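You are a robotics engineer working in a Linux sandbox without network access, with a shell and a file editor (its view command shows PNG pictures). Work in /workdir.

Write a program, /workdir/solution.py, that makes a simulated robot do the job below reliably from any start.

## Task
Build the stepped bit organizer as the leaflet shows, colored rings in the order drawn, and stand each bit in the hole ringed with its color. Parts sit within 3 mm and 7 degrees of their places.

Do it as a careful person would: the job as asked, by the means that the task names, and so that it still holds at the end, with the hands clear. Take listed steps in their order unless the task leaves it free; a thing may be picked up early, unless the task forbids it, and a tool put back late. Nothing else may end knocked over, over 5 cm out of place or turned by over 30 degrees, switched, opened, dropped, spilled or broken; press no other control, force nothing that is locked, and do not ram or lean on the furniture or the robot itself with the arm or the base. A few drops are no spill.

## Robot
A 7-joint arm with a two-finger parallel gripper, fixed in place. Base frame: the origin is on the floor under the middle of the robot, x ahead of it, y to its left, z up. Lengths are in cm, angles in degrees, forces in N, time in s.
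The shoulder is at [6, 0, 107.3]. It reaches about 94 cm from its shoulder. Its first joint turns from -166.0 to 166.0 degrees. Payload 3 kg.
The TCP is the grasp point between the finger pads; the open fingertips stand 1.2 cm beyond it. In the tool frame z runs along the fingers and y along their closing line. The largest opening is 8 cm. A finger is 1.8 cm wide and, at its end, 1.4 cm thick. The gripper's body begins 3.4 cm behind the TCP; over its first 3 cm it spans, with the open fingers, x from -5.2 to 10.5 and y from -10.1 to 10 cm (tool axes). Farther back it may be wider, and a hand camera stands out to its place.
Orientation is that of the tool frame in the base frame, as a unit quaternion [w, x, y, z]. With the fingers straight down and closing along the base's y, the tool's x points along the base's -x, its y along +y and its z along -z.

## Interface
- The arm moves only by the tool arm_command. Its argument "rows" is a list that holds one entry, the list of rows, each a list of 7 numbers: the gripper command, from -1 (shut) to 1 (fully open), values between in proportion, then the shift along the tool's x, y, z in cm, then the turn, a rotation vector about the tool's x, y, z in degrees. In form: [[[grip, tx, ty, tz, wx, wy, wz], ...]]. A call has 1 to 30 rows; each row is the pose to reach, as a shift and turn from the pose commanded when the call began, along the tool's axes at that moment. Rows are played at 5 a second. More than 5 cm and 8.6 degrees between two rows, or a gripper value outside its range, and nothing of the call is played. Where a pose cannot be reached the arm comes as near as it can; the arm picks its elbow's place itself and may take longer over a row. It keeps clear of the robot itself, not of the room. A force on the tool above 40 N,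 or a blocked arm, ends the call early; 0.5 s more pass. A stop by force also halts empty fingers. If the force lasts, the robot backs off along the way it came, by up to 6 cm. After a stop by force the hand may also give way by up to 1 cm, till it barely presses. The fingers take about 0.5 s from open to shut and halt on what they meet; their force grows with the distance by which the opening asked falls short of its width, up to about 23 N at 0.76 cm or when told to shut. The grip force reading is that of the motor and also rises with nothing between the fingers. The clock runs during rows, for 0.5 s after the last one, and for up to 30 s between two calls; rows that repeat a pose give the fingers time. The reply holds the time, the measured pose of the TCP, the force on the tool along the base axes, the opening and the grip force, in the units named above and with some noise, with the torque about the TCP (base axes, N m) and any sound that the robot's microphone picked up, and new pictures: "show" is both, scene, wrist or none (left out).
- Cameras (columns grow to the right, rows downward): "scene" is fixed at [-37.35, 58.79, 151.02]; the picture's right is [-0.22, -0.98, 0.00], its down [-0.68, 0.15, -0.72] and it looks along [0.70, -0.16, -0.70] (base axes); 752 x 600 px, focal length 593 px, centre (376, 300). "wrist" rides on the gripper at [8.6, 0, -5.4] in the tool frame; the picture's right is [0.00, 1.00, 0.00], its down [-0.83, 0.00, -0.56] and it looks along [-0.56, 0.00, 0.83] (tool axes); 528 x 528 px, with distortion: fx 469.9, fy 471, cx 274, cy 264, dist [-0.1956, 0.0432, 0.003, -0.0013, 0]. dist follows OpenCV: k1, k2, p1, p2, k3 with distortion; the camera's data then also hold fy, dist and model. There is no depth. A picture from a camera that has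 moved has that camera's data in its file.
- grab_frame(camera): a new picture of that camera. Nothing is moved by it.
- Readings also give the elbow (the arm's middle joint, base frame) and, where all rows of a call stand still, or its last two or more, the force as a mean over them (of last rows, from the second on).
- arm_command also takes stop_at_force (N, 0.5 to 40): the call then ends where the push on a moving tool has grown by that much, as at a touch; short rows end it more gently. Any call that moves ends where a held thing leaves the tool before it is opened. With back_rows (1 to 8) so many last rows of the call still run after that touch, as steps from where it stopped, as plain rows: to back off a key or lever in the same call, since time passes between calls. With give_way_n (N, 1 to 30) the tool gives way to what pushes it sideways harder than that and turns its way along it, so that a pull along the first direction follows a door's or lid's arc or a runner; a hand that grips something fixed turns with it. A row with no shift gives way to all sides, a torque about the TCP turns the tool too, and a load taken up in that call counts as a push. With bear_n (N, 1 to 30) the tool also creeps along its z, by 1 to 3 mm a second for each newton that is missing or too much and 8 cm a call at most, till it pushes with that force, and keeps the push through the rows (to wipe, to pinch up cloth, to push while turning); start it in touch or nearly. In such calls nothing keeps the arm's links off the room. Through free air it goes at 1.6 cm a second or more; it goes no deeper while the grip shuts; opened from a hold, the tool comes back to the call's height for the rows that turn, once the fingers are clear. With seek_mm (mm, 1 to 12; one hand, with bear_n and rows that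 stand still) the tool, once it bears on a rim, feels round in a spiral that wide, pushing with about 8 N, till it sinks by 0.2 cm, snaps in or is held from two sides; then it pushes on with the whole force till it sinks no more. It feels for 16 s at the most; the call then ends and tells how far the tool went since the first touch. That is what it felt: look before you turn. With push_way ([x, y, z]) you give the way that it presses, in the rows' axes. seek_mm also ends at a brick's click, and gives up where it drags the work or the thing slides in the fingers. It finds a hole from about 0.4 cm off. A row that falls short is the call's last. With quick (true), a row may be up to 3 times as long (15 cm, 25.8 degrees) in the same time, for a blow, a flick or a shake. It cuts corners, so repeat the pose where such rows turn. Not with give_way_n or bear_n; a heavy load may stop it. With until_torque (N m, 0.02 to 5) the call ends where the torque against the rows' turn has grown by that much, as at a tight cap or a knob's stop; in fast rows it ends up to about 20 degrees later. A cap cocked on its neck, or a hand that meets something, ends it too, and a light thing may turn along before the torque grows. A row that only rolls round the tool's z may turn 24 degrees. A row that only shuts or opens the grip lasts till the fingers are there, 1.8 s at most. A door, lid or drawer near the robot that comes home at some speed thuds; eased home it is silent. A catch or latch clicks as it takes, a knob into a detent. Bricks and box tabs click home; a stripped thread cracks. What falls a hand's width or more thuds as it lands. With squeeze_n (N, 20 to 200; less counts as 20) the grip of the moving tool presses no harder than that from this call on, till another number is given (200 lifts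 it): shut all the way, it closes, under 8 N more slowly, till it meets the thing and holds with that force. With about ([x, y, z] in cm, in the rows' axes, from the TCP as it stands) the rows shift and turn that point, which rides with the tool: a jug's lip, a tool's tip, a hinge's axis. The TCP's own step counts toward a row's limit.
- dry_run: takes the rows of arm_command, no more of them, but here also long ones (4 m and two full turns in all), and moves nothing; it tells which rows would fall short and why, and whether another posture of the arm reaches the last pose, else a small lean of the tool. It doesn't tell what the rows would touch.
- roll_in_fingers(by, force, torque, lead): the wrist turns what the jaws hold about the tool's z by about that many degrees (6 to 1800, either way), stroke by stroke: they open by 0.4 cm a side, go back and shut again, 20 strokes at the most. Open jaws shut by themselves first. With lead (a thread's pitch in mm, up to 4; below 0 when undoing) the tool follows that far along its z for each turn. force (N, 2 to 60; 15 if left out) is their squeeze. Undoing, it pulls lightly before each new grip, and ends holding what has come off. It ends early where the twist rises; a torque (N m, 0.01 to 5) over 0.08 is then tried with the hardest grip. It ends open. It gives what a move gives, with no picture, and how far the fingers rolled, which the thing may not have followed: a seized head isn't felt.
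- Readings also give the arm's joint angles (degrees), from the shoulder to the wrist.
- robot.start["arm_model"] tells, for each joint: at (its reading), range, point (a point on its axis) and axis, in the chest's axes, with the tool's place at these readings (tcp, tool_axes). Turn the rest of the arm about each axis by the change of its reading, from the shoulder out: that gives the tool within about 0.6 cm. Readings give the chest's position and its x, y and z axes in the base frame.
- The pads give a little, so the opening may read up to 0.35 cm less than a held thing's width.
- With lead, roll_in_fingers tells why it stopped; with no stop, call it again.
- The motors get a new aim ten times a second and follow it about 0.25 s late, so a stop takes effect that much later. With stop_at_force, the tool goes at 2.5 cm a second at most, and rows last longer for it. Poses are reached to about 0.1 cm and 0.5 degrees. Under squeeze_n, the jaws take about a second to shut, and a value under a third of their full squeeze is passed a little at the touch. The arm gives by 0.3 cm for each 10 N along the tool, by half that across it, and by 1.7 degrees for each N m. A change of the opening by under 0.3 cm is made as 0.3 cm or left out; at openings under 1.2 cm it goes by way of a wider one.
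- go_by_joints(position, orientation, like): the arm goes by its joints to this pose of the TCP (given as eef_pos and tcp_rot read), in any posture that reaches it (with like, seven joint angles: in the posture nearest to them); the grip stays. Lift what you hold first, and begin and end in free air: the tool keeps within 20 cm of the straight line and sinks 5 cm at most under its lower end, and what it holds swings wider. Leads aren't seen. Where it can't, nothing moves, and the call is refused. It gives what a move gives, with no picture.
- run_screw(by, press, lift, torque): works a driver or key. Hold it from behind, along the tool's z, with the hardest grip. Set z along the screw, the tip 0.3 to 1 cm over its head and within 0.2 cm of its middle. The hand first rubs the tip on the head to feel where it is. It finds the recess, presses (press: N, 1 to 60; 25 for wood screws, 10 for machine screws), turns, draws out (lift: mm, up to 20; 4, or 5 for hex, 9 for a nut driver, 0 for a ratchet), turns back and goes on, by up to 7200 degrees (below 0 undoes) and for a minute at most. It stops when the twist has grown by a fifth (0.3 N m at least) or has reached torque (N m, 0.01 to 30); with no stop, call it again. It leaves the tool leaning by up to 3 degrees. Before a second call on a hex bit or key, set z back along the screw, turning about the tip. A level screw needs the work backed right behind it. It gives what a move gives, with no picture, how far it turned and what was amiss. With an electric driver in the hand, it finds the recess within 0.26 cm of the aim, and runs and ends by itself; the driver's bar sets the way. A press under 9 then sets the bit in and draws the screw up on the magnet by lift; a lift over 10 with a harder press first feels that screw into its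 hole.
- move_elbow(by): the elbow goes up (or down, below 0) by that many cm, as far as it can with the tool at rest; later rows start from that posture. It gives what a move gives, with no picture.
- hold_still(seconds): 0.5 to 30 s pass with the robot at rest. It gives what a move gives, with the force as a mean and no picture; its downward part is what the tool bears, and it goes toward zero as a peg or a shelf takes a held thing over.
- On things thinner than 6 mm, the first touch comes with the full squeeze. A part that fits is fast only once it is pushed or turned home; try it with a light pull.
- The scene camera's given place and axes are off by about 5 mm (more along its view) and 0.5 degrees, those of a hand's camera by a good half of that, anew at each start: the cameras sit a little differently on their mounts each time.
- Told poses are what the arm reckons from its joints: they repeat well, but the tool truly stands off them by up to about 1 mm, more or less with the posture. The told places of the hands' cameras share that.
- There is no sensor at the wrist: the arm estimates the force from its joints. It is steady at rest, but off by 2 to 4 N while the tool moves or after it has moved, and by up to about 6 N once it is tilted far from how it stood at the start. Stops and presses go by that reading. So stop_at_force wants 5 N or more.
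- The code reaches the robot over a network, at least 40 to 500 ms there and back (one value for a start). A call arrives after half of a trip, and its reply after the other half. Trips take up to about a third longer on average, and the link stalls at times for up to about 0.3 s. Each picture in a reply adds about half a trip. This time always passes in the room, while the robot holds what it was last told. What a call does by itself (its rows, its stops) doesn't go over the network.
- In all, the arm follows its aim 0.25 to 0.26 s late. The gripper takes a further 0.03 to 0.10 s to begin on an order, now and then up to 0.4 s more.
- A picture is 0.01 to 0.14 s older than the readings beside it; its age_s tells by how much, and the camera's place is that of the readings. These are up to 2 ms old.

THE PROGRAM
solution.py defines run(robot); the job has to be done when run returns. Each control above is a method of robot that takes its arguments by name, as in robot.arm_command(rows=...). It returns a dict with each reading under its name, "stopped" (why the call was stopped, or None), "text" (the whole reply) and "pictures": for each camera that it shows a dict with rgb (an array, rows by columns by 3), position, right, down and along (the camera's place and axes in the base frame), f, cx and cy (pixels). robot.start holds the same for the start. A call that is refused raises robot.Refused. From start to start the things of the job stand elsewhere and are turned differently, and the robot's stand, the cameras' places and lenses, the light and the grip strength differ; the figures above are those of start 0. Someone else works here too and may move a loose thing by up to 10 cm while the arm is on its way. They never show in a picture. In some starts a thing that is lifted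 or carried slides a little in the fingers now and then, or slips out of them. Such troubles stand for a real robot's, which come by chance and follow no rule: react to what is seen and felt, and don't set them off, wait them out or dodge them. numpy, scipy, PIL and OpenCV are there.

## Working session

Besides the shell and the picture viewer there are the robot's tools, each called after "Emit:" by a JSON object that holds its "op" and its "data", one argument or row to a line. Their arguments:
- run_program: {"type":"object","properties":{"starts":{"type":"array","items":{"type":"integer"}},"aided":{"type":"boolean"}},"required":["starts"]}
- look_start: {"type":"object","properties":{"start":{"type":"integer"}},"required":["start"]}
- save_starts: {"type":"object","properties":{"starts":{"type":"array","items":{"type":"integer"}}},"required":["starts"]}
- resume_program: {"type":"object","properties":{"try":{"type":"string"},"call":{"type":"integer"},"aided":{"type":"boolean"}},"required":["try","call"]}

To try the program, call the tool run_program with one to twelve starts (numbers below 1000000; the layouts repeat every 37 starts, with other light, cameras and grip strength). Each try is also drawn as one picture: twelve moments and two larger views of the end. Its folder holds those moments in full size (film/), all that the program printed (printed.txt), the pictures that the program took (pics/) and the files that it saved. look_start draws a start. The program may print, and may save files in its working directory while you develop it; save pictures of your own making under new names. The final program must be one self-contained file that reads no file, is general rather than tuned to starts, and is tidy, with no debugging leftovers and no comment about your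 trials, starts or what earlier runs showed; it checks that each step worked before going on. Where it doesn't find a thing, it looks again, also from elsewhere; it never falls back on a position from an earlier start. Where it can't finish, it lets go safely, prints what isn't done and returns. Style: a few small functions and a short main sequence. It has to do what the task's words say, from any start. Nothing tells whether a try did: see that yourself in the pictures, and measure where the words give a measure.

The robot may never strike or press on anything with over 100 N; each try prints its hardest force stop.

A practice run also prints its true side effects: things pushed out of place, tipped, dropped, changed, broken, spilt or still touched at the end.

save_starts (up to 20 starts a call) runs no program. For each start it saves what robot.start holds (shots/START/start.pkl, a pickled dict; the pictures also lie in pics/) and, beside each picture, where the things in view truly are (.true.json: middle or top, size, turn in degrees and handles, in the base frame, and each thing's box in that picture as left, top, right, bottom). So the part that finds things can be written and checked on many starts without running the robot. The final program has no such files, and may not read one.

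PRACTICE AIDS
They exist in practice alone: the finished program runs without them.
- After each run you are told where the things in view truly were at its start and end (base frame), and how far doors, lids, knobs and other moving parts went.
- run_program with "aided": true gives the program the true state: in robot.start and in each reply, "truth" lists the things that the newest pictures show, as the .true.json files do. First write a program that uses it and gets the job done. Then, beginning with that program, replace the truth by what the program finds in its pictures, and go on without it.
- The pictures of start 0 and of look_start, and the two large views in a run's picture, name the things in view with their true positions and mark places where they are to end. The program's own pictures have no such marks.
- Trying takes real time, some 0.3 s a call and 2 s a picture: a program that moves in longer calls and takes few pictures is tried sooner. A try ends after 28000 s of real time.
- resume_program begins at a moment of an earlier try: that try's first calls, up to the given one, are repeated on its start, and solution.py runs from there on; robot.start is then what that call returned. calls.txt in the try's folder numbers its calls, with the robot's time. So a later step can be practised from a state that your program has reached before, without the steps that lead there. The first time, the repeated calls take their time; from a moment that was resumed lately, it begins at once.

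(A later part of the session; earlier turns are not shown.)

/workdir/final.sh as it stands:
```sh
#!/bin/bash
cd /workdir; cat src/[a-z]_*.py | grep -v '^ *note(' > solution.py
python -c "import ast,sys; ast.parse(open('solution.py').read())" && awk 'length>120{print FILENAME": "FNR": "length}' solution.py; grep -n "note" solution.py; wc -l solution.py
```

```bash
cd /workdir; grep -E "HOOK|SETBACK|locate|take|seated" runs/037_start7/notes.txt | cut -c1-190 | head -60; for s in 1 4 10; do echo == $s; grep -B4 -A5 "not where it was" runs/037_start$s/notes.txt | grep -v track | cut -c1-150; done; sed -e 's/"MODE"/"shove"/' sab4.py | cat sol.py - > solution.py
```

```text
48s v8 locate five hole rail 0.89 [-30.51  -3.03   0.15  -0.17  -0.22  89.98]
48s v8 locate four hole rail 0.94 [-44.48   0.37  -0.79  22.63 -27.1  -97.65]
48s v8 locate three hole rail 0.76 [-24.21  -3.02   0.14  -0.26  -0.41  89.98]
68s v9 take left side [ -18.51    0.63    2.8   127.2  -127.32    0.13] 2.60 0.00 [-11.9   0.   -1.2  -0.    0.    0. ] J [ 57  31  -3 108   3  41   7] sag 0.82
82s v10 HOOK drop 3
82s v10 SETBACK install left side dropped on purpose [ -14.32   -0.93   10.55 -126.79  126.87    0.41] J [ 53  26  -3 113   2  40   4] sag 0.67
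112s v17 locate left side 0.50 None
152s v19 locate left side 0.50 None
192s v21 locate left side 0.50 None
233s v23 locate left side 0.50 None
274s v25 locate left side 0.50 None
317s v27 locate left side 0.50 None
358s v29 locate left side 0.50 None
358s v29 SETBACK install left side it is not found [  51.26  -13.68   25.7   122.4  -131.49    0.04] J [ -4  50  -4  49   3  82 -48] sag 0.45
394s v31 take right side [  18.48    0.63    2.81  127.24 -127.26    0.1 ] 2.60 0.00 [11.9   0.01 -1.2   0.   -0.    0.01] J [ 22  39  -1  94   0  47 -23] sag 0.21
408s v32 HOOK drop 4
408s v32 SETBACK install right side dropped on purpose [   9.44   -0.82   10.48 -127.22  127.06   -0.26] J [ 29  30  -1 106   0  44 -16] sag 0.17
438s v39 locate right side 0.62 [ 12.39  -3.58   0.52  -1.73 -89.38  -1.06]
477s v41 take right side [  6.14   1.13   1.58 163.83  -2.37  72.03] 5.40 1.05 [ -8.  -14.   -1.9  -0.   -0.  -90. ] J [ 53  42  -9 100 -52  56 -50] sag 0.69
503s v42 SETBACK install right side there is no viewpoint [  -3.44  -18.68    8.52 -102.76  102.49   39.08] J [ 107   14  -63  149  153   21 -146] sag 8.70
552s v49 locate right side 0.72 [ -7.94 -14.08  -1.9    0.35   0.16 -90.14]
590s v50 take right side [ -4.34 -14.1    3.89   0.12 179.94   0.11] 2.60 0.00 [11.92 -0.   -1.2   0.   -0.    0.01] J [ 59  11 -18 141   7  29  80] sag 2.03
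616s v55 seated? [ 0.01  0.02  0.01 -0.09 -0.12  0.03]
627s v57 locate left side 0.50 None
667s v59 locate left side 0.50 None
706s v61 locate left side 0.50 None
748s v63 locate left side 0.50 None
789s v65 locate left side 0.50 None
832s v67 locate left side 0.50 None
872s v69 locate left side 0.50 None
872s v69 SETBACK install left side it is not found [  51.23  -13.72   25.68  122.47 -131.57   -0.03] J [ -4  49  -4  50   3  81 -48] sag 0.54
924s v74 locate left side 0.50 None
965s v76 locate left side 0.50 None
1004s v78 locate left side 0.52 [-18.99  -4.34  -1.55  -2.49  61.95  -0.27]
1038s v79 take left side [-13.72   0.48   2.12 176.88   1.09 -17.62] 6.00 1.05 [ -8.  -14.   -1.9  -0.   -0.  -90. ] J [ 25  35  24 107  -5  43 -87] sag 5.43
1071s v82 locate left side 0.74 [ -7.94 -13.83  -1.91   0.29   0.32 -89.02]
1109s v83 take left side [  -4.32  -13.83    3.87    1.6  -179.94   -0.22] 2.60 0.00 [-11.9    0.01  -1.2    0.    -0.     0.02] J [ 43  10  -3 140   1  29  83] sag 0.32
1141s v88 seated? [ 0.02 -0.    0.01  0.02 -0.1  -0.06]
1146s v89 take five hole rail [ -30.51   -3.04   -0.21  127.21 -127.27   -0.29] 4.60 0.00 [-0.   -4.6   3.2   0.   -0.   -0.04] J [ 53  35  13 108 -12  38  28] sag 3.53
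1160s v90 HOOK drop 3
1160s v90 SETBACK install five hole rail dropped on purpose [ -28.59   -2.92   14.    119.14 -134.75   -0.5 ] J [ 50  25  14 110  -8  46  31] sag 2.82
1192s v97 locate five hole rail 0.81 [-30.5   -3.08   0.2   -0.59  -0.49  89.92]
1202s v98 take five hole rail [ -30.49   -3.07   -0.2   127.16 -127.33   -0.24] 4.60 0.00 [ 0.   -4.57  3.2   0.   -0.   -0.12] J [ 55  35  11 108 -11  38  28] sag 2.95
1232s v103 seated? [ 0.   -0.01  0.04  0.04 -0.04  0.18]
1238s v104 take four hole rail [ -44.54    0.4    -0.75 -106.57  127.78  -21.38] 4.87 3.90 [-34.   -5.    0.1  -0.   -0.  -90. ] J [ 76  62   6  56 -19  76  52] sag 1.16
1265s v107 locate four hole rail 0.77 [-34.    -5.06   0.14   0.31  -0.27 -89.92]
1275s v108 take four hole rail [ -34.01   -5.05   -0.2  -127.3   127.24    0.11] 4.60 0.00 [ 0.03  0.04  5.6   0.   -0.   -0.12] J [ 60  34   9 110  -9  37  29] sag 2.31
1309s v113 seated? [ 0.03  0.01  0.04 -0.    0.12  0.15]
1315s v114 take three hole rail [ -24.2    -3.     -0.21 -127.27  127.27    0.18] 4.60 0.00 [ 0.02  4.65  8.    0.   -0.    0.16] J [ 51  32   8 113  -9  36  21] sag 2.37
1331s v115 HOOK drop 6
1331s v115 SETBACK install three hole rail dropped on purpose [ -17.18    1.24   13.58   83.67 -159.09   -0.03] J [ 50  27   3 106  -2  47  43] sag 0.61
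1363s v122 locate three hole rail 0.91 [-21.13  -1.14   0.16  -0.83  -0.68  74.04]
1373s v123 take three hole rail [ -22.78   -6.91   -0.2  -108.36  143.65    0.08] 4.60 2.00 [ 0.04  4.66  8.    0.   -0.    0.27] J [ 56  27   3 122  -4  32  33] sag 0.77
1388s v124 SETBACK install three hole rail it is not gripped where it should be [ -22.77   -6.9     5.21 -108.1   143.73   -0.09] J [ 55  26   4 122  -3  31  33] sag 0.93
1423s v131 locate three hole rail 0.88 [-22.84  -7.     0.14  -1.49  -1.18  74.03]
1432s v132 take three hole rail [ -22.84   -7.     -0.22 -108.34  143.67    0.09] 4.60 0.00 [ 0.04  4.66  8.    0.   -0.    0.24] J [ 58  27   2 121  -4  33  34] sag 0.54
1460s v137 seated? [ 0.01 -0.02  0.05 -0.07 -0.1   0.01]
== 1
514s v68 inspect four hole rail 0.88 [-0.   -0.01  0.09 -0.14  0.04 -0.  ]
538s v72 locate three hole rail 0.88 [-22.41  -1.87   0.21  -1.17  -0.86  80.75]
548s v73 inspect three hole rail 0.02 [ 0.17 -0.32  0.14  0.7   0.1   0.46]
548s v73 SETBACK install three hole rail it is not where it was [ -23.41   -7.82    5.28 -116.27  136.28   -1.78] J [ 65  34  -1 109  -1  38  28] sag 
562s v76 inspect left side 0.66 [-0.01  0.01 -0.   -0.03  0.09  0.03]
562s v76 inspect right side 0.62 [ 0.   -0.    0.   -0.01 -0.06 -0.06]
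562s v76 inspect five hole rail 0.87 [-0.01 -0.02  0.05 -0.36  0.02 -0.02]
562s v76 inspect four hole rail 0.88 [-0.   -0.    0.06 -0.1  -0.01 -0.02]
== 4
416s v55 inspect four hole rail 0.87 [-0.01  0.    0.02  0.18  0.06  0.06]
439s v59 locate three hole rail 0.89 [-44.19  -7.79  -1.33   0.9    0.83  96.34]
449s v60 inspect three hole rail 0.00 [-0.3  -0.23 -0.01 -0.79  0.   -0.76]
449s v60 SETBACK install three hole rail it is not where it was [ -43.99   -7.91    3.72  133.74 -119.01   -1.31] J [81 62  6 59 -5 58 35] sag 1.08
462s v63 inspect left side 0.67 [-0.   -0.01  0.01 -0.02  0.03  0.  ]
462s v63 inspect right side 0.70 [ 0.01 -0.03  0.   -0.01 -0.08 -0.03]
462s v63 inspect five hole rail 0.88 [ 0.01 -0.01  0.06 -0.24  0.06 -0.04]
462s v63 inspect four hole rail 0.88 [-0.01 -0.01  0.06  0.    0.04  0.02]
== 10
320s v44 inspect five hole rail 0.88 [-0.01  0.    0.04 -0.34  0.03 -0.01]
342s v48 locate four hole rail 0.83 [-41.41  -5.4   -0.09  -9.8   -5.81 121.51]
352s v49 inspect four hole rail 0.01 [ 0.4   0.67  0.58 -1.75 -0.38  0.22]
352s v49 SETBACK install four hole rail it is not where it was [ -42.24   -5.38    4.96 -152.86   84.79  -12.16] J [ 71  65  11  52 -20  69   7] sag 1
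366s v52 inspect left side 0.69 [-0.01 -0.01  0.01 -0.04  0.13  0.03]
366s v52 inspect right side 0.71 [ 0.01 -0.02  0.01 -0.03 -0.09 -0.02]
366s v52 inspect five hole rail 0.87 [-0.02  0.    0.07 -0.32  0.02 -0.04]
```

Emit:
{"op": "run_program", "data": {
  "starts": [2,8,19,25,33],
  "aided": true
}}

```text
start 2: the program ran to its end; ended at 556 s after 270 calls; force stops 0; side effects: none; picture: runs/038_start2/film.png
truly, at the start (base frame, cm): stepped side middle [37.5, 52.4, 78.6], turned -45.0 degrees; stepped side middle [63.7, 26.2, 78.6], turned -45.0 degrees; pink cone stone middle [73.5, 19.8, 78.7], turned -45.0 degrees; green barrel stone middle [69.3, 8.5, 78.5], turned -45.0 degrees; orange bullet stone middle [73.9, 27.3, 78.7], turned -45.0 degrees; blue wheel stone middle [62.2, 15.6, 78.1], turned -45.0 degrees; grey cup stone middle [73.2, 12.4, 78.3], turned -45.0 degrees; five hole rail middle [29.1, 60.9, 76.5], turned 45.0 degrees; brown coarse drum middle [77.4, 23.7, 78.4], turned -45.0 degrees; black fine drum middle [66.1, 19.5, 78.3], turned -45.0 degrees; red flap sander middle [77.1, 16.3, 78.1], turned -45.0 degrees; purple abrasive buff middle [65.8, 12.1, 78.2], turned -45.0 degrees; four hole rail middle [20.3, 73.4, 76.0], turned -89.0 degrees; white felt bob middle [70.0, 23.4, 78.3], turned -45.0 degrees; yellow cotton mop middle [81.0, 20.2, 78.2], turned -45.0 degrees; teal rubber point middle [69.6, 15.9, 78.8], turned -45.0 degrees
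truly, at the end (base frame, cm): stepped side middle [43.5, 50.8, 80.4], turned -45.0 degrees; stepped side middle [60.4, 34.0, 80.4], turned -45.0 degrees; pink cone stone middle [73.5, 19.9, 78.7], turned -45.0 degrees; green barrel stone middle [69.3, 8.5, 78.5], turned -45.0 degrees; orange bullet stone middle [73.9, 27.3, 78.7], turned -45.0 degrees; blue wheel stone middle [62.3, 15.6, 78.0], turned -45.0 degrees; grey cup stone middle [73.2, 12.4, 78.3], turned -45.0 degrees; five hole rail middle [48.7, 39.1, 79.6], turned -45.0 degrees; brown coarse drum middle [77.4, 23.7, 78.4], turned -45.0 degrees; black fine drum middle [66.2, 19.5, 78.3], turned -45.0 degrees; red flap sander middle [77.1, 16.3, 78.1], turned -45.0 degrees; purple abrasive buff middle [65.8, 12.1, 78.2], turned -45.0 degrees; four hole rail middle [52.0, 42.4, 82.0], turned -45.0 degrees; white felt bob middle [70.0, 23.4, 78.3], turned -45.0 degrees; yellow cotton mop middle [81.0, 20.2, 78.2], turned -45.0 degrees; teal rubber point middle [69.6, 16.0, 78.8], turned -45.0 degrees
HOOK shove left side 0.8
install left side: it does not go in
install left side: stopped in row 4: the held thing left the tool; the commanded pose is now the measured one
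HOOK shove right side 2.0
Not done: white bit, yellow bit, teal bit, brown bit, black bit, red bit, purple bit, pink bit, green bit, orange bit, blue bit, grey bit

start 8: the program ran to its end; ended at 271 s after 155 calls; force stops 0; side effects: none; picture: runs/038_start8/film.png
truly, at the start (base frame, cm): stepped side middle [34.0, 55.9, 78.6], turned -45.0 degrees; stepped side middle [60.2, 29.8, 78.6], turned -45.0 degrees; pink cone stone middle [70.0, 23.4, 78.7], turned -45.0 degrees; green barrel stone middle [65.8, 12.1, 78.5], turned -45.0 degrees; orange bullet stone middle [70.4, 30.8, 78.7], turned -45.0 degrees; blue wheel stone middle [58.7, 19.1, 78.1], turned -45.0 degrees; grey cup stone middle [69.7, 16.0, 78.3], turned -45.0 degrees; five hole rail middle [28.1, 72.3, 76.5], turned 45.0 degrees; brown coarse drum middle [73.9, 27.3, 78.4], turned -45.0 degrees; black fine drum middle [62.6, 23.0, 78.3], turned -45.0 degrees; red flap sander middle [73.5, 19.8, 78.1], turned -45.0 degrees; purple abrasive buff middle [62.2, 15.6, 78.2], turned -45.0 degrees; four hole rail middle [16.6, 72.6, 75.0], turned -134.0 degrees; white felt bob middle [66.5, 26.9, 78.3], turned -45.0 degrees; yellow cotton mop middle [77.4, 23.7, 78.2], turned -45.0 degrees; teal rubber point middle [66.1, 19.5, 78.8], turned -45.0 degrees
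truly, at the end (base frame, cm): stepped side middle [39.9, 54.3, 80.4], turned -45.0 degrees; stepped side middle [56.7, 37.5, 80.4], turned -45.0 degrees; pink cone stone middle [70.0, 23.4, 78.7], turned -45.0 degrees; green barrel stone middle [65.8, 12.1, 78.5], turned -45.0 degrees; orange bullet stone middle [70.3, 30.8, 78.7], turned -45.0 degrees; blue wheel stone middle [58.7, 19.1, 78.1], turned -45.0 degrees; grey cup stone middle [69.6, 16.0, 78.3], turned -45.0 degrees; five hole rail middle [45.1, 42.6, 79.6], turned -45.0 degrees; brown coarse drum middle [73.9, 27.3, 78.4], turned -45.0 degrees; black fine drum middle [62.6, 23.0, 78.3], turned -45.0 degrees; red flap sander middle [73.5, 19.9, 78.1], turned -45.0 degrees; purple abrasive buff middle [62.2, 15.6, 78.2], turned -45.0 degrees; four hole rail middle [48.4, 45.9, 82.0], turned -45.0 degrees; white felt bob middle [66.5, 26.9, 78.3], turned -45.0 degrees; yellow cotton mop middle [77.4, 23.7, 78.2], turned -45.0 degrees; teal rubber point middle [66.1, 19.5, 78.8], turned -45.0 degrees
HOOK shove right side 1.3
Not done: white bit, yellow bit, teal bit, brown bit, black bit, red bit, purple bit, pink bit, green bit, orange bit, blue bit, grey bit

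start 19: the program ran to its end; ended at 297 s after 174 calls; force stops 0; side effects: none; picture: runs/038_start19/film.png
truly, at the start (base frame, cm): stepped side middle [41.1, 48.9, 78.6], turned -45.0 degrees; stepped side middle [67.2, 22.7, 78.6], turned -45.0 degrees; pink cone stone middle [77.1, 16.3, 78.7], turned -45.0 degrees; green barrel stone middle [72.8, 5.0, 78.5], turned -45.0 degrees; orange bullet stone middle [77.4, 23.7, 78.7], turned -45.0 degrees; blue wheel stone middle [65.8, 12.1, 78.1], turned -45.0 degrees; grey cup stone middle [76.7, 8.9, 78.3], turned -45.0 degrees; five hole rail middle [32.6, 57.3, 76.5], turned 45.0 degrees; brown coarse drum middle [81.0, 20.2, 78.4], turned -45.0 degrees; black fine drum middle [69.7, 16.0, 78.3], turned -45.0 degrees; red flap sander middle [80.6, 12.8, 78.1], turned -45.0 degrees; purple abrasive buff middle [69.3, 8.5, 78.2], turned -45.0 degrees; four hole rail middle [23.1, 70.4, 75.8], turned 77.0 degrees; white felt bob middle [73.5, 19.8, 78.3], turned -45.0 degrees; yellow cotton mop middle [84.5, 16.7, 78.2], turned -45.0 degrees; teal rubber point middle [73.2, 12.4, 78.8], turned -45.0 degrees
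truly, at the end (base frame, cm): stepped side middle [46.7, 47.7, 80.4], turned -45.0 degrees; stepped side middle [63.6, 30.8, 80.4], turned -45.0 degrees; pink cone stone middle [77.1, 16.3, 78.7], turned -45.0 degrees; green barrel stone middle [72.8, 5.0, 78.5], turned -45.0 degrees; orange bullet stone middle [77.4, 23.7, 78.7], turned -45.0 degrees; blue wheel stone middle [65.8, 12.1, 78.1], turned -45.0 degrees; grey cup stone middle [76.7, 8.9, 78.3], turned -45.0 degrees; five hole rail middle [51.9, 36.0, 79.6], turned -45.0 degrees; brown coarse drum middle [81.0, 20.2, 78.4], turned -45.0 degrees; black fine drum middle [69.6, 16.0, 78.3], turned -45.0 degrees; red flap sander middle [80.6, 12.8, 78.1], turned -45.0 degrees; purple abrasive buff middle [69.3, 8.5, 78.2], turned -45.0 degrees; four hole rail middle [55.2, 39.3, 82.0], turned -45.0 degrees; white felt bob middle [73.5, 19.9, 78.3], turned -45.0 degrees; yellow cotton mop middle [84.5, 16.7, 78.2], turned -45.0 degrees; teal rubber point middle [73.2, 12.4, 78.8], turned -45.0 degrees
HOOK shove left side 1.3
HOOK shove right side 3.0
install right side: its place is not where it was
Not done: white bit, yellow bit, teal bit, brown bit, black bit, red bit, purple bit, pink bit, green bit, orange bit, blue bit, grey bit

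start 25: the program ran to its end; ended at 375 s after 202 calls; force stops 0; side effects: none; picture: runs/038_start25/film.png
truly, at the start (base frame, cm): stepped side middle [34.0, 48.9, 78.6], turned -45.0 degrees; stepped side middle [60.2, 22.7, 78.6], turned -45.0 degrees; pink cone stone middle [70.0, 16.3, 78.7], turned -45.0 degrees; green barrel stone middle [65.8, 5.0, 78.5], turned -45.0 degrees; orange bullet stone middle [70.3, 23.7, 78.7], turned -45.0 degrees; blue wheel stone middle [58.7, 12.1, 78.1], turned -45.0 degrees; grey cup stone middle [69.6, 8.9, 78.3], turned -45.0 degrees; five hole rail middle [16.9, 70.4, 75.0], turned 30.0 degrees; brown coarse drum middle [73.9, 20.2, 78.4], turned -45.0 degrees; black fine drum middle [62.6, 16.0, 78.3], turned -45.0 degrees; red flap sander middle [73.5, 12.8, 78.1], turned -45.0 degrees; purple abrasive buff middle [62.2, 8.5, 78.2], turned -45.0 degrees; four hole rail middle [21.1, 61.8, 76.5], turned 45.0 degrees; white felt bob middle [66.5, 19.8, 78.3], turned -45.0 degrees; yellow cotton mop middle [77.4, 16.7, 78.2], turned -45.0 degrees; teal rubber point middle [66.1, 12.4, 78.8], turned -45.0 degrees
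truly, at the end (base frame, cm): stepped side middle [39.4, 47.8, 80.4], turned -45.0 degrees; stepped side middle [56.3, 31.0, 80.4], turned -45.0 degrees; pink cone stone middle [70.0, 16.3, 78.7], turned -45.0 degrees; green barrel stone middle [65.8, 5.0, 78.5], turned -45.0 degrees; orange bullet stone middle [70.3, 23.7, 78.7], turned -45.0 degrees; blue wheel stone middle [58.7, 12.1, 78.1], turned -45.0 degrees; grey cup stone middle [69.6, 8.9, 78.3], turned -45.0 degrees; five hole rail middle [44.6, 36.2, 79.6], turned -45.0 degrees; brown coarse drum middle [73.9, 20.2, 78.4], turned -45.0 degrees; black fine drum middle [62.6, 16.0, 78.3], turned -45.0 degrees; red flap sander middle [73.5, 12.8, 78.1], turned -45.0 degrees; purple abrasive buff middle [62.2, 8.5, 78.2], turned -45.0 degrees; four hole rail middle [47.9, 39.4, 82.0], turned -45.0 degrees; white felt bob middle [66.5, 19.9, 78.3], turned -45.0 degrees; yellow cotton mop middle [77.4, 16.7, 78.2], turned -45.0 degrees; teal rubber point middle [66.1, 12.4, 78.8], turned -45.0 degrees
HOOK shove left side 2.0
HOOK shove right side 4.0
install right side: its place is not where it was
install four hole rail: stopped in row 8: the held thing left the tool; the commanded pose is now the measured one
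Not done: white bit, yellow bit, teal bit, brown bit, black bit, red bit, purple bit, pink bit, green bit, orange bit, blue bit, grey bit

start 33: the program ran to its end; ended at 266 s after 138 calls; force stops 0; side effects: none; picture: runs/038_start33/film.png
truly, at the start (base frame, cm): stepped side middle [41.1, 55.9, 78.6], turned -45.0 degrees; stepped side middle [67.2, 29.8, 78.6], turned -45.0 degrees; pink cone stone middle [77.1, 23.4, 78.7], turned -45.0 degrees; green barrel stone middle [72.8, 12.1, 78.5], turned -45.0 degrees; orange bullet stone middle [77.4, 30.8, 78.7], turned -45.0 degrees; blue wheel stone middle [65.8, 19.1, 78.1], turned -45.0 degrees; grey cup stone middle [76.7, 16.0, 78.3], turned -45.0 degrees; five hole rail middle [32.6, 64.4, 76.5], turned 45.0 degrees; brown coarse drum middle [81.0, 27.3, 78.4], turned -45.0 degrees; black fine drum middle [69.7, 23.0, 78.3], turned -45.0 degrees; red flap sander middle [80.6, 19.8, 78.1], turned -45.0 degrees; purple abrasive buff middle [69.3, 15.6, 78.2], turned -45.0 degrees; four hole rail middle [27.3, 78.0, 76.0], turned -108.0 degrees; white felt bob middle [73.5, 26.9, 78.3], turned -45.0 degrees; yellow cotton mop middle [84.5, 23.7, 78.2], turned -45.0 degrees; teal rubber point middle [73.2, 19.5, 78.8], turned -45.0 degrees
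truly, at the end (base frame, cm): stepped side middle [49.0, 52.5, 80.4], turned -46.0 degrees; stepped side middle [65.7, 35.6, 80.4], turned -46.0 degrees; pink cone stone middle [77.1, 23.4, 78.7], turned -45.0 degrees; green barrel stone middle [72.8, 12.1, 78.5], turned -45.0 degrees; orange bullet stone middle [77.4, 30.8, 78.7], turned -45.0 degrees; blue wheel stone middle [65.8, 19.1, 78.1], turned -45.0 degrees; grey cup stone middle [76.7, 16.0, 78.3], turned -45.0 degrees; five hole rail middle [54.0, 40.9, 79.6], turned -45.0 degrees; brown coarse drum middle [81.0, 27.3, 78.4], turned -45.0 degrees; black fine drum middle [69.6, 23.0, 78.3], turned -45.0 degrees; red flap sander middle [80.6, 19.9, 78.1], turned -45.0 degrees; purple abrasive buff middle [69.3, 15.6, 78.2], turned -45.0 degrees; four hole rail middle [57.3, 44.0, 82.0], turned -45.0 degrees; white felt bob middle [73.5, 26.9, 78.3], turned -45.0 degrees; yellow cotton mop middle [84.5, 23.7, 78.2], turned -45.0 degrees; teal rubber point middle [73.2, 19.5, 78.8], turned -45.0 degrees
HOOK shove left side 1.3
Not done: white bit, yellow bit, teal bit, brown bit, black bit, red bit, purple bit, pink bit, green bit, orange bit, blue bit, grey bit
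```

```bash
cd /workdir && ./final.sh && wc -l solution.py && grep -n "note(\|truth\|open(\|pickle\|sab" solution.py | head; md5sum solution.py
```

```text
1121:    """Looks where the part was last seen, then all over the bench; other lost parts are noted on the way."""
1518 solution.py
1518 solution.py
c86ee5986afbeb64b25bf270d184fc70  solution.py
```

```bash
cd /workdir && cat t_measure.py && head -3 tmp/end034.txt && ls
```

```text
import numpy as np, sys
names="sideL sideR pink green orange blue grey rail5 brown black red purple rail4 white yellow teal".split()
nominal=np.array([(-11.9,0,80.4),(11.9,0,80.4),(-8.8,-4.6,81.8),(-4.4,-4.6,81.6),(0,-4.6,81.8),(4.4,-4.6,81.1),(8.8,-4.6,81.4),(0,-4.6,79.6),
 (-7.8,0,83.9),(-2.6,0,83.8),(2.6,0,83.6),(7.8,0,83.7),(0,0,82.0),(-6.4,4.6,86.1),(0,4.6,86.0),(6.4,4.6,86.7)])
for line in open(sys.argv[1]):
    start,*v=line.split(); p=np.array(v,float).reshape(16,3)
    c=p[:2,:2].mean(0); x=p[1,:2]-p[0,:2]; x/=np.linalg.norm(x); y=np.array([-x[1],x[0]])
    q=np.c_[(p[:,:2]-c)@x,(p[:,:2]-c)@y,p[:,2]]
    e=np.linalg.norm(q-nominal,axis=1)
    print(start,"worst %.2f cm (%s)"%(e.max(),names[e.argmax()]),"z worst %.2f"%abs(q-nominal)[:,2].max())
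135 55.1 46.4 80.4 72.0 29.6 80.4 54.1 40.9 81.8 57.2 37.8 81.6 60.3 34.7 81.8 63.5 31.7 81.1 66.6 28.6 81.4 60.3 34.7 79.6 58.0 43.4 83.9 61.7 39.8 83.8 65.4 36.2 83.6 69.2 32.5 83.7 63.5 38.0 82.0 62.3 45.7 86.1 66.8 41.3 86.0 71.3 36.7 86.7
136 40.9 46.5 80.4 57.7 29.6 80.4 39.9 41.1 81.8 42.9 38.0 81.6 46.0 34.9 81.8 49.1 31.7 81.1 52.2 28.6 81.4 46.0 34.8 79.6 43.8 43.6 83.9 47.4 39.9 83.8 51.1 36.2 83.6 54.8 32.5 83.7 49.3 38.0 82.0 48.1 45.8 86.1 52.6 41.3 86.0 57.1 36.8 86.7
137 40.8 53.4 80.4 57.7 36.6 80.4 39.7 47.8 81.8 42.8 44.8 81.6 45.9 41.7 81.8 49.1 38.6 81.1 52.2 35.6 81.4 46.0 41.7 79.6 43.7 50.5 83.9 47.4 46.8 83.8 51.1 43.2 83.6 54.7 39.5 83.7 49.2 45.0 82.0 48.0 52.8 86.1 52.5 48.2 86.0 57.0 43.6 86.7
ba0.py
ba1.py
build.sh
dbg.py
devtail.py
ed.py
ex_far.py
ex_reach.py
ex_seek.py
ex_wiggle.py
exlib.py
explore1.py
final.sh
fitheads.py
geo.py
heads.py
notes.txt
pics
plain.py
runs
sab.py
sab2.py
sab3.py
sab4.py
sheet.py
shots
slides.py
sol.py
solution.py
src
start0
stats.py
stop_hook.py
t_129.py
t_167.py
t_170.py
t_bits.py
t_bits2.py
t_col.py
t_endon.py
t_endon2.py
t_hold.py
t_land.py
t_land2.py
t_land3.py
t_loc.py
t_loc2.py
t_measure.py
t_plan.py
t_plan2.py
t_rails.py
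t_review.py
t_review2.py
t_room.py
t_search.py
t_side.py
t_slide.py
t_slide2.py
t_slide3.py
t_station.py
tmp
tools_bright.py
tools_montage.py
zoom.py
```

```bash
cd /workdir && sed -n 1,420p solution.py
```

```text
"""Builds the stepped bit organizer and stands each bit in the hole ringed with its colour.

Lengths are in cm and angles in degrees. A pose is a 4 x 4 matrix, in the robot's base frame unless
said otherwise. Every part is located by fitting the edges of its model to the hand camera's
pictures: before it is taken, while it is held and after it has been set down.
"""
from collections import namedtuple
from contextlib import suppress
from functools import cached_property
from itertools import combinations, islice, product

import cv2
import numpy as np
from numpy.linalg import inv, norm
from scipy.ndimage import gaussian_filter1d
from scipy.optimize import least_squares, linear_sum_assignment
from scipy.spatial.transform import Rotation


# ------------------------------------------------------------------------------------------ poses

def shift(x=0.0, y=0.0, z=0.0):
    pose = np.eye(4)
    pose[:3, 3] = x, y, z
    return pose


def turn(x=0.0, y=0.0, z=0.0):
    pose = np.eye(4)
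    pose[:3, :3] = cv2.Rodrigues(np.radians([x, y, z]))[0]
    return pose


def from_vector(vector):
    return shift(*vector[:3]) @ turn(*vector[3:6])


def to_vector(pose):
    return np.r_[pose[:3, 3], Rotation.from_matrix(pose[:3, :3]).as_rotvec(degrees=True)]


def apply(pose, points):
    return np.asarray(points, float) @ pose[:3, :3].T + pose[:3, 3]


def bearing(vector):
    return np.degrees(np.arctan2(vector[1], vector[0]))


def lean(pose):
    """The angle between the pose's z axis and the vertical."""
    return np.degrees(np.arccos(np.clip(pose[2, 2], -1, 1)))


def wrap(angle):
    return (angle + 180) % 360 - 180


def near(pose, other, distance, angle):
    difference = to_vector(inv(pose) @ other)
    return norm(difference[:3]) < distance and norm(difference[3:]) < angle


def circle(radius, count=12):
    angles = np.linspace(0, 2 * np.pi, count, endpoint=False)
    return radius * np.c_[np.cos(angles), np.sin(angles), 0 * angles]


# ----------------------------------------------------------------------------------------- shapes

class Solid:
    """A box, or a cylinder about its z axis."""

    def __init__(self, pose, half, is_round=False):
        self.pose, self.half, self.is_round = pose, np.array(half, float), is_round
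        self.inverse = inv(pose)
        extent = np.abs(pose[:3, :3]) @ self.half
        self.bounds = np.r_[pose[:3, 3] + extent, extent - pose[:3, 3]]

    def moved(self, pose):
        return Solid(pose @ self.pose, self.half, self.is_round)

    def distance(self, points):
        local = apply(self.inverse, points)
        beyond = np.abs(local) - self.half
        if self.is_round:
            beyond = np.c_[norm(local[:, :2], axis=1) - self.half[0], beyond[:, 2]]
        return norm(np.maximum(beyond, 0), axis=1) + np.minimum(beyond.max(1), 0)

    def hides(self, points, eye, margin):
        """Whether the solid, grown by the margin, stands between each point and the eye."""
        start = apply(self.inverse, eye)
        way = apply(self.inverse, points) - start + 1e-9
        half = self.half + margin
        ends = np.array([-half - start, half - start])[:, None] / way
        enter, leave = ends.min(0).max(1), ends.max(0).min(1)
        if self.is_round:
            square = (way[:, :2] ** 2).sum(1)
            middle = -way[:, :2] @ start[:2] / square
            chord = np.sqrt(np.maximum(middle ** 2 - (start[:2] @ start[:2] - half[0] ** 2) / square, 0))
            enter, leave = np.maximum(enter, middle - chord), np.minimum(leave, middle + chord)
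        return np.maximum(enter, 0) < np.minimum(leave, 1 - 4 * max(margin, 0) / norm(way, axis=1))

    def skin(self, step):
        """Points on the solid's surface."""
        points = np.array(list(product(*(np.linspace(-h, h, int(2 * h / step) + 2) for h in self.half))))
        points = points[(np.abs(points) >= self.half).any(1)]
        if self.is_round:
            points[:, :2] /= np.maximum(norm(points[:, :2], axis=1, keepdims=True) / self.half[0], 1)
        return apply(self.pose, points)


def clearance(points, solids):
    return min(solid.distance(points).min() for solid in solids)


def is_clear(points, solids, margin):
    """Whether all the points keep that distance from the solids."""
    overlaps = np.array([solid.bounds for solid in solids]) + np.r_[-points.min(0), points.max(0)] + margin
    for k in np.flatnonzero((overlaps > 0).all(1)):
        if (solids[k].distance(points[points[:, 2] < solids[k].bounds[2] + margin]) < margin).any():
            return False
    return True


def box(x, y, z):
    return Solid(shift(*np.mean([x, y, z], 1)), np.ptp([x, y, z], axis=1) / 2)


def rod(radius, z, y=0.0):
    return Solid(shift(0, y, np.mean(z)), (radius, radius, np.ptp(z) / 2), True)


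def solids_of(pieces):
    """The solids of (shape, pose) pieces."""
    return [solid.moved(pose) for shape, pose in pieces for solid in shape.solids]


def loop(corners):
    return list(zip(corners, np.roll(corners, 1, axis=0)))


def rectangle(x, y, z):
    return loop([(x[0], y[0], z), (x[1], y[0], z), (x[1], y[1], z), (x[0], y[1], z)])


def prism(x, section):
    """The edges of a section in y and z that is drawn out along x."""
    left, right = ([(end, y, z) for y, z in section] for end in x)
    return loop(left) + loop(right) + list(zip(left, right))


class Shape:
    """Solids, and the edges that show: lines, level circles (x, y, z, r) and the flanks of round
    pieces, which are given by their two rims."""

    def __init__(self, solids, lines=(), circles=(), flanks=()):
        self.solids, self.lines, self.circles, self.flanks = solids, list(lines), circles, flanks

    def at(self, pose):
        return solids_of([(self, pose)])

    @cached_property
    def skin(self):
        return np.vstack([solid.skin(0.7) for solid in self.solids])

    def flank_lines(self, eye):
        for (x, y, z0, r0), (_, _, z1, r1) in self.flanks:
            across = eye[:2] - (x, y)
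            cosine = (r0 + (r1 - r0) / (z1 - z0) * (eye[2] - z0)) / norm(across)
            for sign in (-1, 1) if abs(cosine) < 1 else ():
                angle = np.radians(bearing(across)) + sign * np.arccos(cosine)
                yield [(x + r * np.cos(angle), y + r * np.sin(angle), z) for z, r in ((z0, r0), (z1, r1))]

    def outline(self, eye):
        """Points on the edges that face the eye and the edges' directions, in the shape's frame."""
        points, tangents = [], []
        for a, b in np.array(self.lines + list(self.flank_lines(eye)), float):
            count = int(norm(b - a) / (0.01 * norm((a + b) / 2 - eye)))
            points.append(np.linspace(a, b, count + 2)[1:-1])
            tangents.append(np.tile((b - a) / norm(b - a), (count, 1)))
        for x, y, z, r in self.circles:
            count = int(700 * r / norm(eye - (x, y, z)))
            spokes = circle(1, count if count > 5 else 0)
            points.append(spokes * r + (x, y, z))
            tangents.append(np.cross((0, 0, 1), spokes))
        points, tangents = np.vstack(points), np.vstack(tangents)
        shown = ~np.any([solid.hides(points, eye, -0.02) for solid in self.solids], axis=0)
        return points[shown], tangents[shown]


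# ---------------------------------------------------------------------------------------- the kit

# The station's frame lies in the middle of the base's top: x runs to the right, y to the leaflet.
BASE_HEIGHT, MAT_Z, BENCH_Z = 77.4, -1.9, -3.4
SLOT_X, SLOT_DEPTH, STEP_LENGTH, STEP_RISE, PEG_HEIGHT = 11.9, 1.2, 4.6, 2.4, 1.2
RAIL_HALF, RAIL_HEIGHT, RING_RADIUS = (13.1, 1.6), 2.0, 1.2
HOLE_DEPTH, SHANK_RADIUS, SHANK_LENGTH, HEAD_MIDDLE = 1.6, 0.16, 3.3, 3.85
BLOCK_PLACE = shift(30, -3.25, 0.1)
BLOCK_HOLES = [shift(x, y, -HOLE_DEPTH) for x, y in product((-5, 0, 5), (-8.25, -2.75, 2.75, 8.25))]

# The leaflet's rails from the front to the back: the rings' pitch and their colours from the left.
LEAFLET = {"five hole rail": (4.4, ("pink", "green", "orange", "blue", "grey")),
           "four hole rail": (5.2, ("brown", "black", "red", "purple")),
           "three hole rail": (6.4, ("white", "yellow", "teal"))}

# Each head's profile as (height over the tip, radius).
HEADS = {"pink": ((3.3, 0.8), (4.23, 0.8), (5.5, 0.2)),
         "green": ((3.3, 0.65), (5.1, 0.65)),
         "orange": ((3.3, 0.7), (4.72, 0.7), (5.5, 0.2)),
         "blue": ((3.3, 0.95), (4.2, 0.95)),
         "grey": ((3.3, 0.5), (3.7, 0.8), (4.7, 0.8)),
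         "brown": ((3.3, 0.75), (4.9, 0.75)),
         "black": ((3.3, 0.65), (4.7, 0.65)),
         "red": ((3.3, 1.1), (4.3, 1.1)),
         "purple": ((3.3, 0.9), (3.5, 1.1), (4.3, 1.1), (4.5, 0.9)),
         "white": ((3.3, 1.0), (4.6, 1.0)),
         "yellow": ((3.3, 1.0), (3.5, 1.2), (4.2, 1.2), (4.4, 1.0)),
         "teal": ((3.3, 0.65), (4.52, 0.65), (5.7, 0.2))}

# Colours against the pale wood, as logarithms: of the green light, of red to green and of blue to green.
COLOURS = {"pink": (-0.8, 0.65, 0.85), "green": (-0.2, -1.45, -0.15), "orange": (-0.9, 0.85, -0.55),
           "blue": (-0.7, -1.1, 1.8), "grey": (-0.2, -0.4, 0.7), "brown": (-1.2, 0.2, 0.35),
           "black": (-1.5, -0.4, 0.7), "red": (-1.2, 1.35, 0.55), "purple": (-0.9, 0.1, 1.8),
           "white": (0.8, -0.4, 0.6), "yellow": (0.6, -0.1, -1.3), "teal": (-0.8, -1.55, 0.55),
           "wood": (0, 0, 0), "mat": (-1.4, -0.85, 0.5), "bench": (-0.9, 0.1, 0.05)}


def slab_shape(half, depth, marks=(), circles=()):
    """A box under its frame's origin, with further lines and circles on it."""
    x, y = (-half[0], half[0]), (-half[1], half[1])
    edges = prism(x, [(y[0], 0), (y[1], 0), (y[1], -depth), (y[0], -depth)])
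    return Shape([box(x, y, (-depth, 0))], edges + list(marks), circles)


def side_shape():
    """A stepped side over the middle of its foot; the steps rise along y."""
    ends, tops = STEP_LENGTH * (np.arange(4) - 1.5), STEP_RISE * np.arange(1, 4)
    section = [(ends[0], 0)] + [(ends[i + k], tops[i]) for i in range(3) for k in (0, 1)] + [(ends[3], 0)]
    solids = [box((-0.6, 0.6), (ends[i], ends[3]), (0, tops[i])) for i in range(3)]
    solids += [rod(0.29, (top, top + PEG_HEIGHT), end + STEP_LENGTH / 2) for end, top in zip(ends, tops)]
    return Shape(solids, prism((-0.585, 0.585), section))


def ring_places(rail):
    pitch, colours = LEAFLET[rail]
    return {colour: pitch * (i - (len(colours) - 1) / 2) for i, colour in enumerate(colours)}


def rail_shape(rail):
    circles = [(x, 0, 0, r) for x in ring_places(rail).values() for r in (RING_RADIUS, 0.36)]
    return slab_shape(RAIL_HALF, RAIL_HEIGHT, circles=circles)


def bit_shape(colour):
    """A bit that stands on the tip of its shank. The tip's small rim counts sixfold, since the aim
    depends on it; a cone meets its cylinder without a visible edge."""
    rims = [(0, 0, z, r) for z, r in HEADS[colour]]
    shank = [(0, 0, z, SHANK_RADIUS) for z in (0, SHANK_LENGTH)]
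    flanks = [shank] + list(zip(rims, rims[1:]))
    slices = [np.linspace(a, b, 2 + int(abs(a[3] - b[3]) / 0.25)) for a, b in flanks]
    solids = [rod(min(a[3], b[3]), (a[2], b[2])) for ends in slices for a, b in zip(ends, ends[1:])]
    return Shape(solids, circles=shank[:1] * 6 + (rims[::2] if len(rims) == 3 else rims), flanks=flanks)


BASE = slab_shape((13.8, 8.2), 1.8, [line for x in (-SLOT_X, SLOT_X)
                                     for line in rectangle((x - 0.64, x + 0.64), (-6.95, 6.95), 0)])
BLOCK = slab_shape((7.5, 10.75), 2.0)
MAT = box((-40, 40), (-19, 13), (BENCH_Z, MAT_Z))
FURNITURE = [MAT, box((-70, 70), (-22, 33), (BENCH_Z - 8, BENCH_Z)), box((-99, 99), (31, 40), (BENCH_Z, 60)),
             box((-23, 23), (-0.5, 1), (0, 33)).moved(shift(0, 13, BENCH_Z) @ turn(x=-33))]
HEADROOM = box((-70, 70), (-22, 33), (BENCH_Z, 0.3))

# The hand, in the tool's frame.
FINGERS_DOWN = turn(y=180)
CAMERA_MOUNT = shift(8.62, 0, -5.42) @ turn(y=-34.22) @ turn(z=90)
HAND_BODY = [box((-2.1, 2.1), (-10.1, 10.1), (-10, -3.5)), box((-5.2, -2.1), (-1.5, 1.5), (-8.5, -4.3)),
             box((-1.5, 1.5), (-1.5, 1.5), (-2.6, 0)).moved(CAMERA_MOUNT), box((-4.5, 4.5), (-4.5, 4.5), (-16, -10))]
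BODY_SKIN = np.vstack([solid.skin(0.8) for solid in HAND_BODY] + [box((-8, 8), (-8, 8), (-28, -16)).skin(3)])
FINGER = [box((-0.9, 0.9), (0, 1.4), (-0.8, 1.2)), box((-1, 1), (0.8, 2.1), (-2.0, -0.8)),
          box((-1.1, 1.1), (0, 2.7), (-3.6, -2.0))]
FINGER_SKIN = np.vstack([solid.skin(0.4) for solid in FINGER])


def finger_poses(opening):
    return [turn(z=angle) @ shift(y=opening / 2) for angle in (0, 180)]


def finger_skin(opening):
    return np.vstack([apply(pose, FINGER_SKIN) for pose in finger_poses(opening)])


# ------------------------------------------------------------------------------------------ parts

class Grip:
    """The tool's pose on a part, the part's width there and a cost. A makeshift grip only serves to move
    the part to the mat; it comes with the pose that it settles into as the pads turn the part."""

    def __init__(self, pose, width, cost, settled=None):
        self.pose, self.width, self.cost = pose, width, cost
        self.is_makeshift, self.settled = settled is not None, pose if settled is None else settled


# Where a part is put, how far it sinks in there, and the (shape, pose) pairs that the camera aims by.
Place = namedtuple("Place", "pose entry marks", defaults=[0, ()])


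def variants(pose, width, cost, pitches, settled=None):
    """A grip with the camera to either side, and pitched about the closing line."""
    hands = [(FINGERS_DOWN @ turn(z=flip) @ turn(y=pitch), abs(pitch) / 20) for flip in (0, 180) for pitch in pitches]
    return [Grip(pose @ hand, width, cost + more, None if settled is None else settled @ hand) for hand, more in hands]


class Part:
    """A loose part with its goal on the base. While its pose is None, `lost` tells where to look first.

    misses: the points at which the fingers have shut on nothing when they went for it
    entry, hover, play: how far it sinks into its place, how high it waits over it and how far it may be off
    aside: where the hand stands to see the place beside the held part
    proof, place_proof: how well the pictures have to confirm the part, and the place that it goes to
    lies, attitudes: how it may be found lying, and how it may be set down to be taken anew
    """
    proof, place_proof, sides, spins, rings = 0.5, 0.4, (-40, 40), [np.eye(4)], ()
    rest_spots = [shift(x, y, MAT_Z) @ turn(z=angle + flip) for flip in (0, 180)
                  for x, y, angle in ((-34, -5, 90), (-22, -14, 0), (-8, -14, 0), (8, -14, 0), (22, -14, 0))]

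    def __init__(self, name, shape, goal):
        self.name, self.shape, self.goal = name, shape, goal
        self.pose, self.lost, self.done, self.misses = None, None, False, []

    def lose(self, pose):
        self.pose, self.lost, self.done = None, pose, False

    def swatches(self, pose):
        """Coloured patches, each as its colour, a circle of points on it, and points on plain wood beside it."""
        return []

    def settled(self, pose):
        """The measured pose, refined by what is known of how the part rests."""
        return pose

    def miss(self, pose, wanted):
        """How far the part's key points lie from where they are wanted, at the most, along each axis."""
        return np.abs(apply(inv(wanted) @ pose, self.key_points) - self.key_points).max(0)

    def grounded(self, attitude):
        """The pose in that attitude that stands on the origin."""
        points = apply(attitude, self.shape.skin)
        return shift(*-(points.min(0) + points.max(0))[:2] / 2, -points[:, 2].min()) @ attitude


class Side(Part):
    entry, hover, play, aside = SLOT_DEPTH, 0.35, 0.06, shift(4.5, 2.5, -1.5)
    key_points, spread = np.array([(0, -6.9, 0), (0, 6.9, 0)]), (0.1, 0.1, 0.05, 0.3, 0.5, 0.3)
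    sight, level, place_proof, wide_spread = 40, MAT_Z, 0.65, (0.6, 0.6, 0.6, 4, 4, 4)
    lies, attitudes = [turn(y=angle) for angle in (0, 62, -62, 90, -90, 35, -35)], [turn(z=90)]
    grips = variants(shift(0, 3.6, 5.8) @ turn(z=90), 1.2, 0, (0, 15, -15, 30))

    def __init__(self, name, sign):
        super().__init__(name, side_shape(), shift(sign * SLOT_X, 0, -SLOT_DEPTH))
        self.parking = shift(sign * 18.5, -3, -3)

    def makeshifts(self, station):
        """Grips across the top step of a side that lies flat."""
        for sign, (angle, lift) in product((-1, 1), ((15, 0), (30, 0.3), (42, 0.5), (42, 1.05), (52, 1.05))):
            pose = shift(sign * lift, 4.6, 6.4) @ turn(y=sign * angle)
            yield from variants(pose, STEP_LENGTH, lift, [0], pose)


class Rail(Part):
    entry, hover, play, aside = PEG_HEIGHT, 0.4, 0.1, shift(6, 3.5, -4)
    key_points, spread = np.array([(x, 0, -RAIL_HEIGHT) for x in (-SLOT_X, SLOT_X)]), (0.3, 0.3, 0.3, 4, 1, 1)
    sight, level, wide_spread = 48, MAT_Z - 0.5, (0.5, 0.5, 0.6, 6, 2, 1.5)
    lies = [turn(x=angle) for angle in (0, 28, -28, 90, -90, 180)]
    attitudes = [turn(x=angle) for angle in (0, 46, -46)]
    faces = [shift(z=-1) @ turn(x=90 * k) @ shift(z=(1.0, 1.6)[k % 2]) for k in range(4)]
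    grips = [grip for x in (0, 3, -3, 6, -6)
             for grip in variants(shift(x, 0, -0.35), 3.2, abs(x) / 3, (0, 15, -15, 30))]

    def __init__(self, name, step):
        height = STEP_RISE * (step + 1) - SLOT_DEPTH + RAIL_HEIGHT
        super().__init__(name, rail_shape(name), shift(0, STEP_LENGTH * (step - 1), height))
        self.rings = [(colour, rod(RING_RADIUS, (0, 0.01)).moved(shift(x))) for colour, x in ring_places(name).items()]
        self.was_set_back = False

    def makeshifts(self, station):
        """Grips on any face, also shallow and slanted ones."""
        slants = [*product((0, 12, -12, 22, -22), (0.1, 0.5)), (0, 0.87)]
        for (k, face), x, (roll, z) in product(enumerate(self.faces), (0, 4, -4, 8, -8), slants):
            pose, width = face @ shift(x, 0, z), (3.2, 2.0)[k % 2] + abs(roll) / 45
            yield from variants(pose @ turn(x=roll), width, abs(x) / 3 + abs(roll) / 4 + 9 * z, (0, 15, -15, 30), pose)

    def swatches(self, pose):
        beside = np.vstack([circle(0.3, 6) + (x, 0, 0) for x in (-1.7, 1.7)])
        return [("wood" if k else colour, *(apply(pose @ face @ shift(x), points) for points in (circle(0.75), beside)))
                for k, face in enumerate(self.faces) for colour, x in ring_places(self.name).items()]


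class Bit(Part):
    entry, hover, play, aside = HOLE_DEPTH, 0.85, 0.15, shift(2, 0, -6)
    key_points, spread = np.zeros((1, 3)), (0.12, 0.12, 0.02, 1.0, 1.0, 0.01)
    sight, sides, proof, wide_spread = 26, (-30, 20, 70), 0.42, (0.3, 0.3, 0.3, 9, 9, 0.01)
    spins = [turn(z=angle) for angle in range(0, 360, 15)]
    lies = [turn(z=heading) @ turn(y=-tilt) for tilt, step in ((90, 24), (120, 30), (60, 36), (150, 60), (20, 60))
            for heading in range(0, 360, step)] + [turn(y=180)]
    attitudes = [turn(y=-tilt) for tilt in (90, 102, 115, 180)]
    rest_spots = [shift(x, -6, MAT_Z) @ turn(z=angle) for x in (-27, -34) for angle in (105, 30)]

    def __init__(self, colour, rail):
        self.colour, self.rail, self.hole = colour, rail, shift(ring_places(rail.name)[colour], 0, -HOLE_DEPTH)
        super().__init__(colour + " bit", bit_shape(colour), rail.goal @ self.hole)
        heights, radii = np.transpose(HEADS[colour][::-1])
        self.crown = circle(0.45) + (0, 0, np.interp(0.45, radii[:2], heights[:2]) if radii[0] < 0.45 else heights[0])
        head, width = shift(z=HEAD_MIDDLE), 2 * max(radii)
        self.grips = [Grip(head @ FINGERS_DOWN @ turn(y=pitch) @ shift(z=-0.35), width, abs(pitch) / 10)
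                      for pitch in (0, -8, -15, 12, 20, 28, 36, 42, 48)]
        self.grips += [Grip(head @ FINGERS_DOWN @ turn(y=pitch) @ shift(z=-back), width, 5 + 4 * back)
                       for pitch in (60, 66, 72) for back in (0.35, 0.6, 0.8, 0.95, 1.07)]

    def makeshifts(self, station):
```

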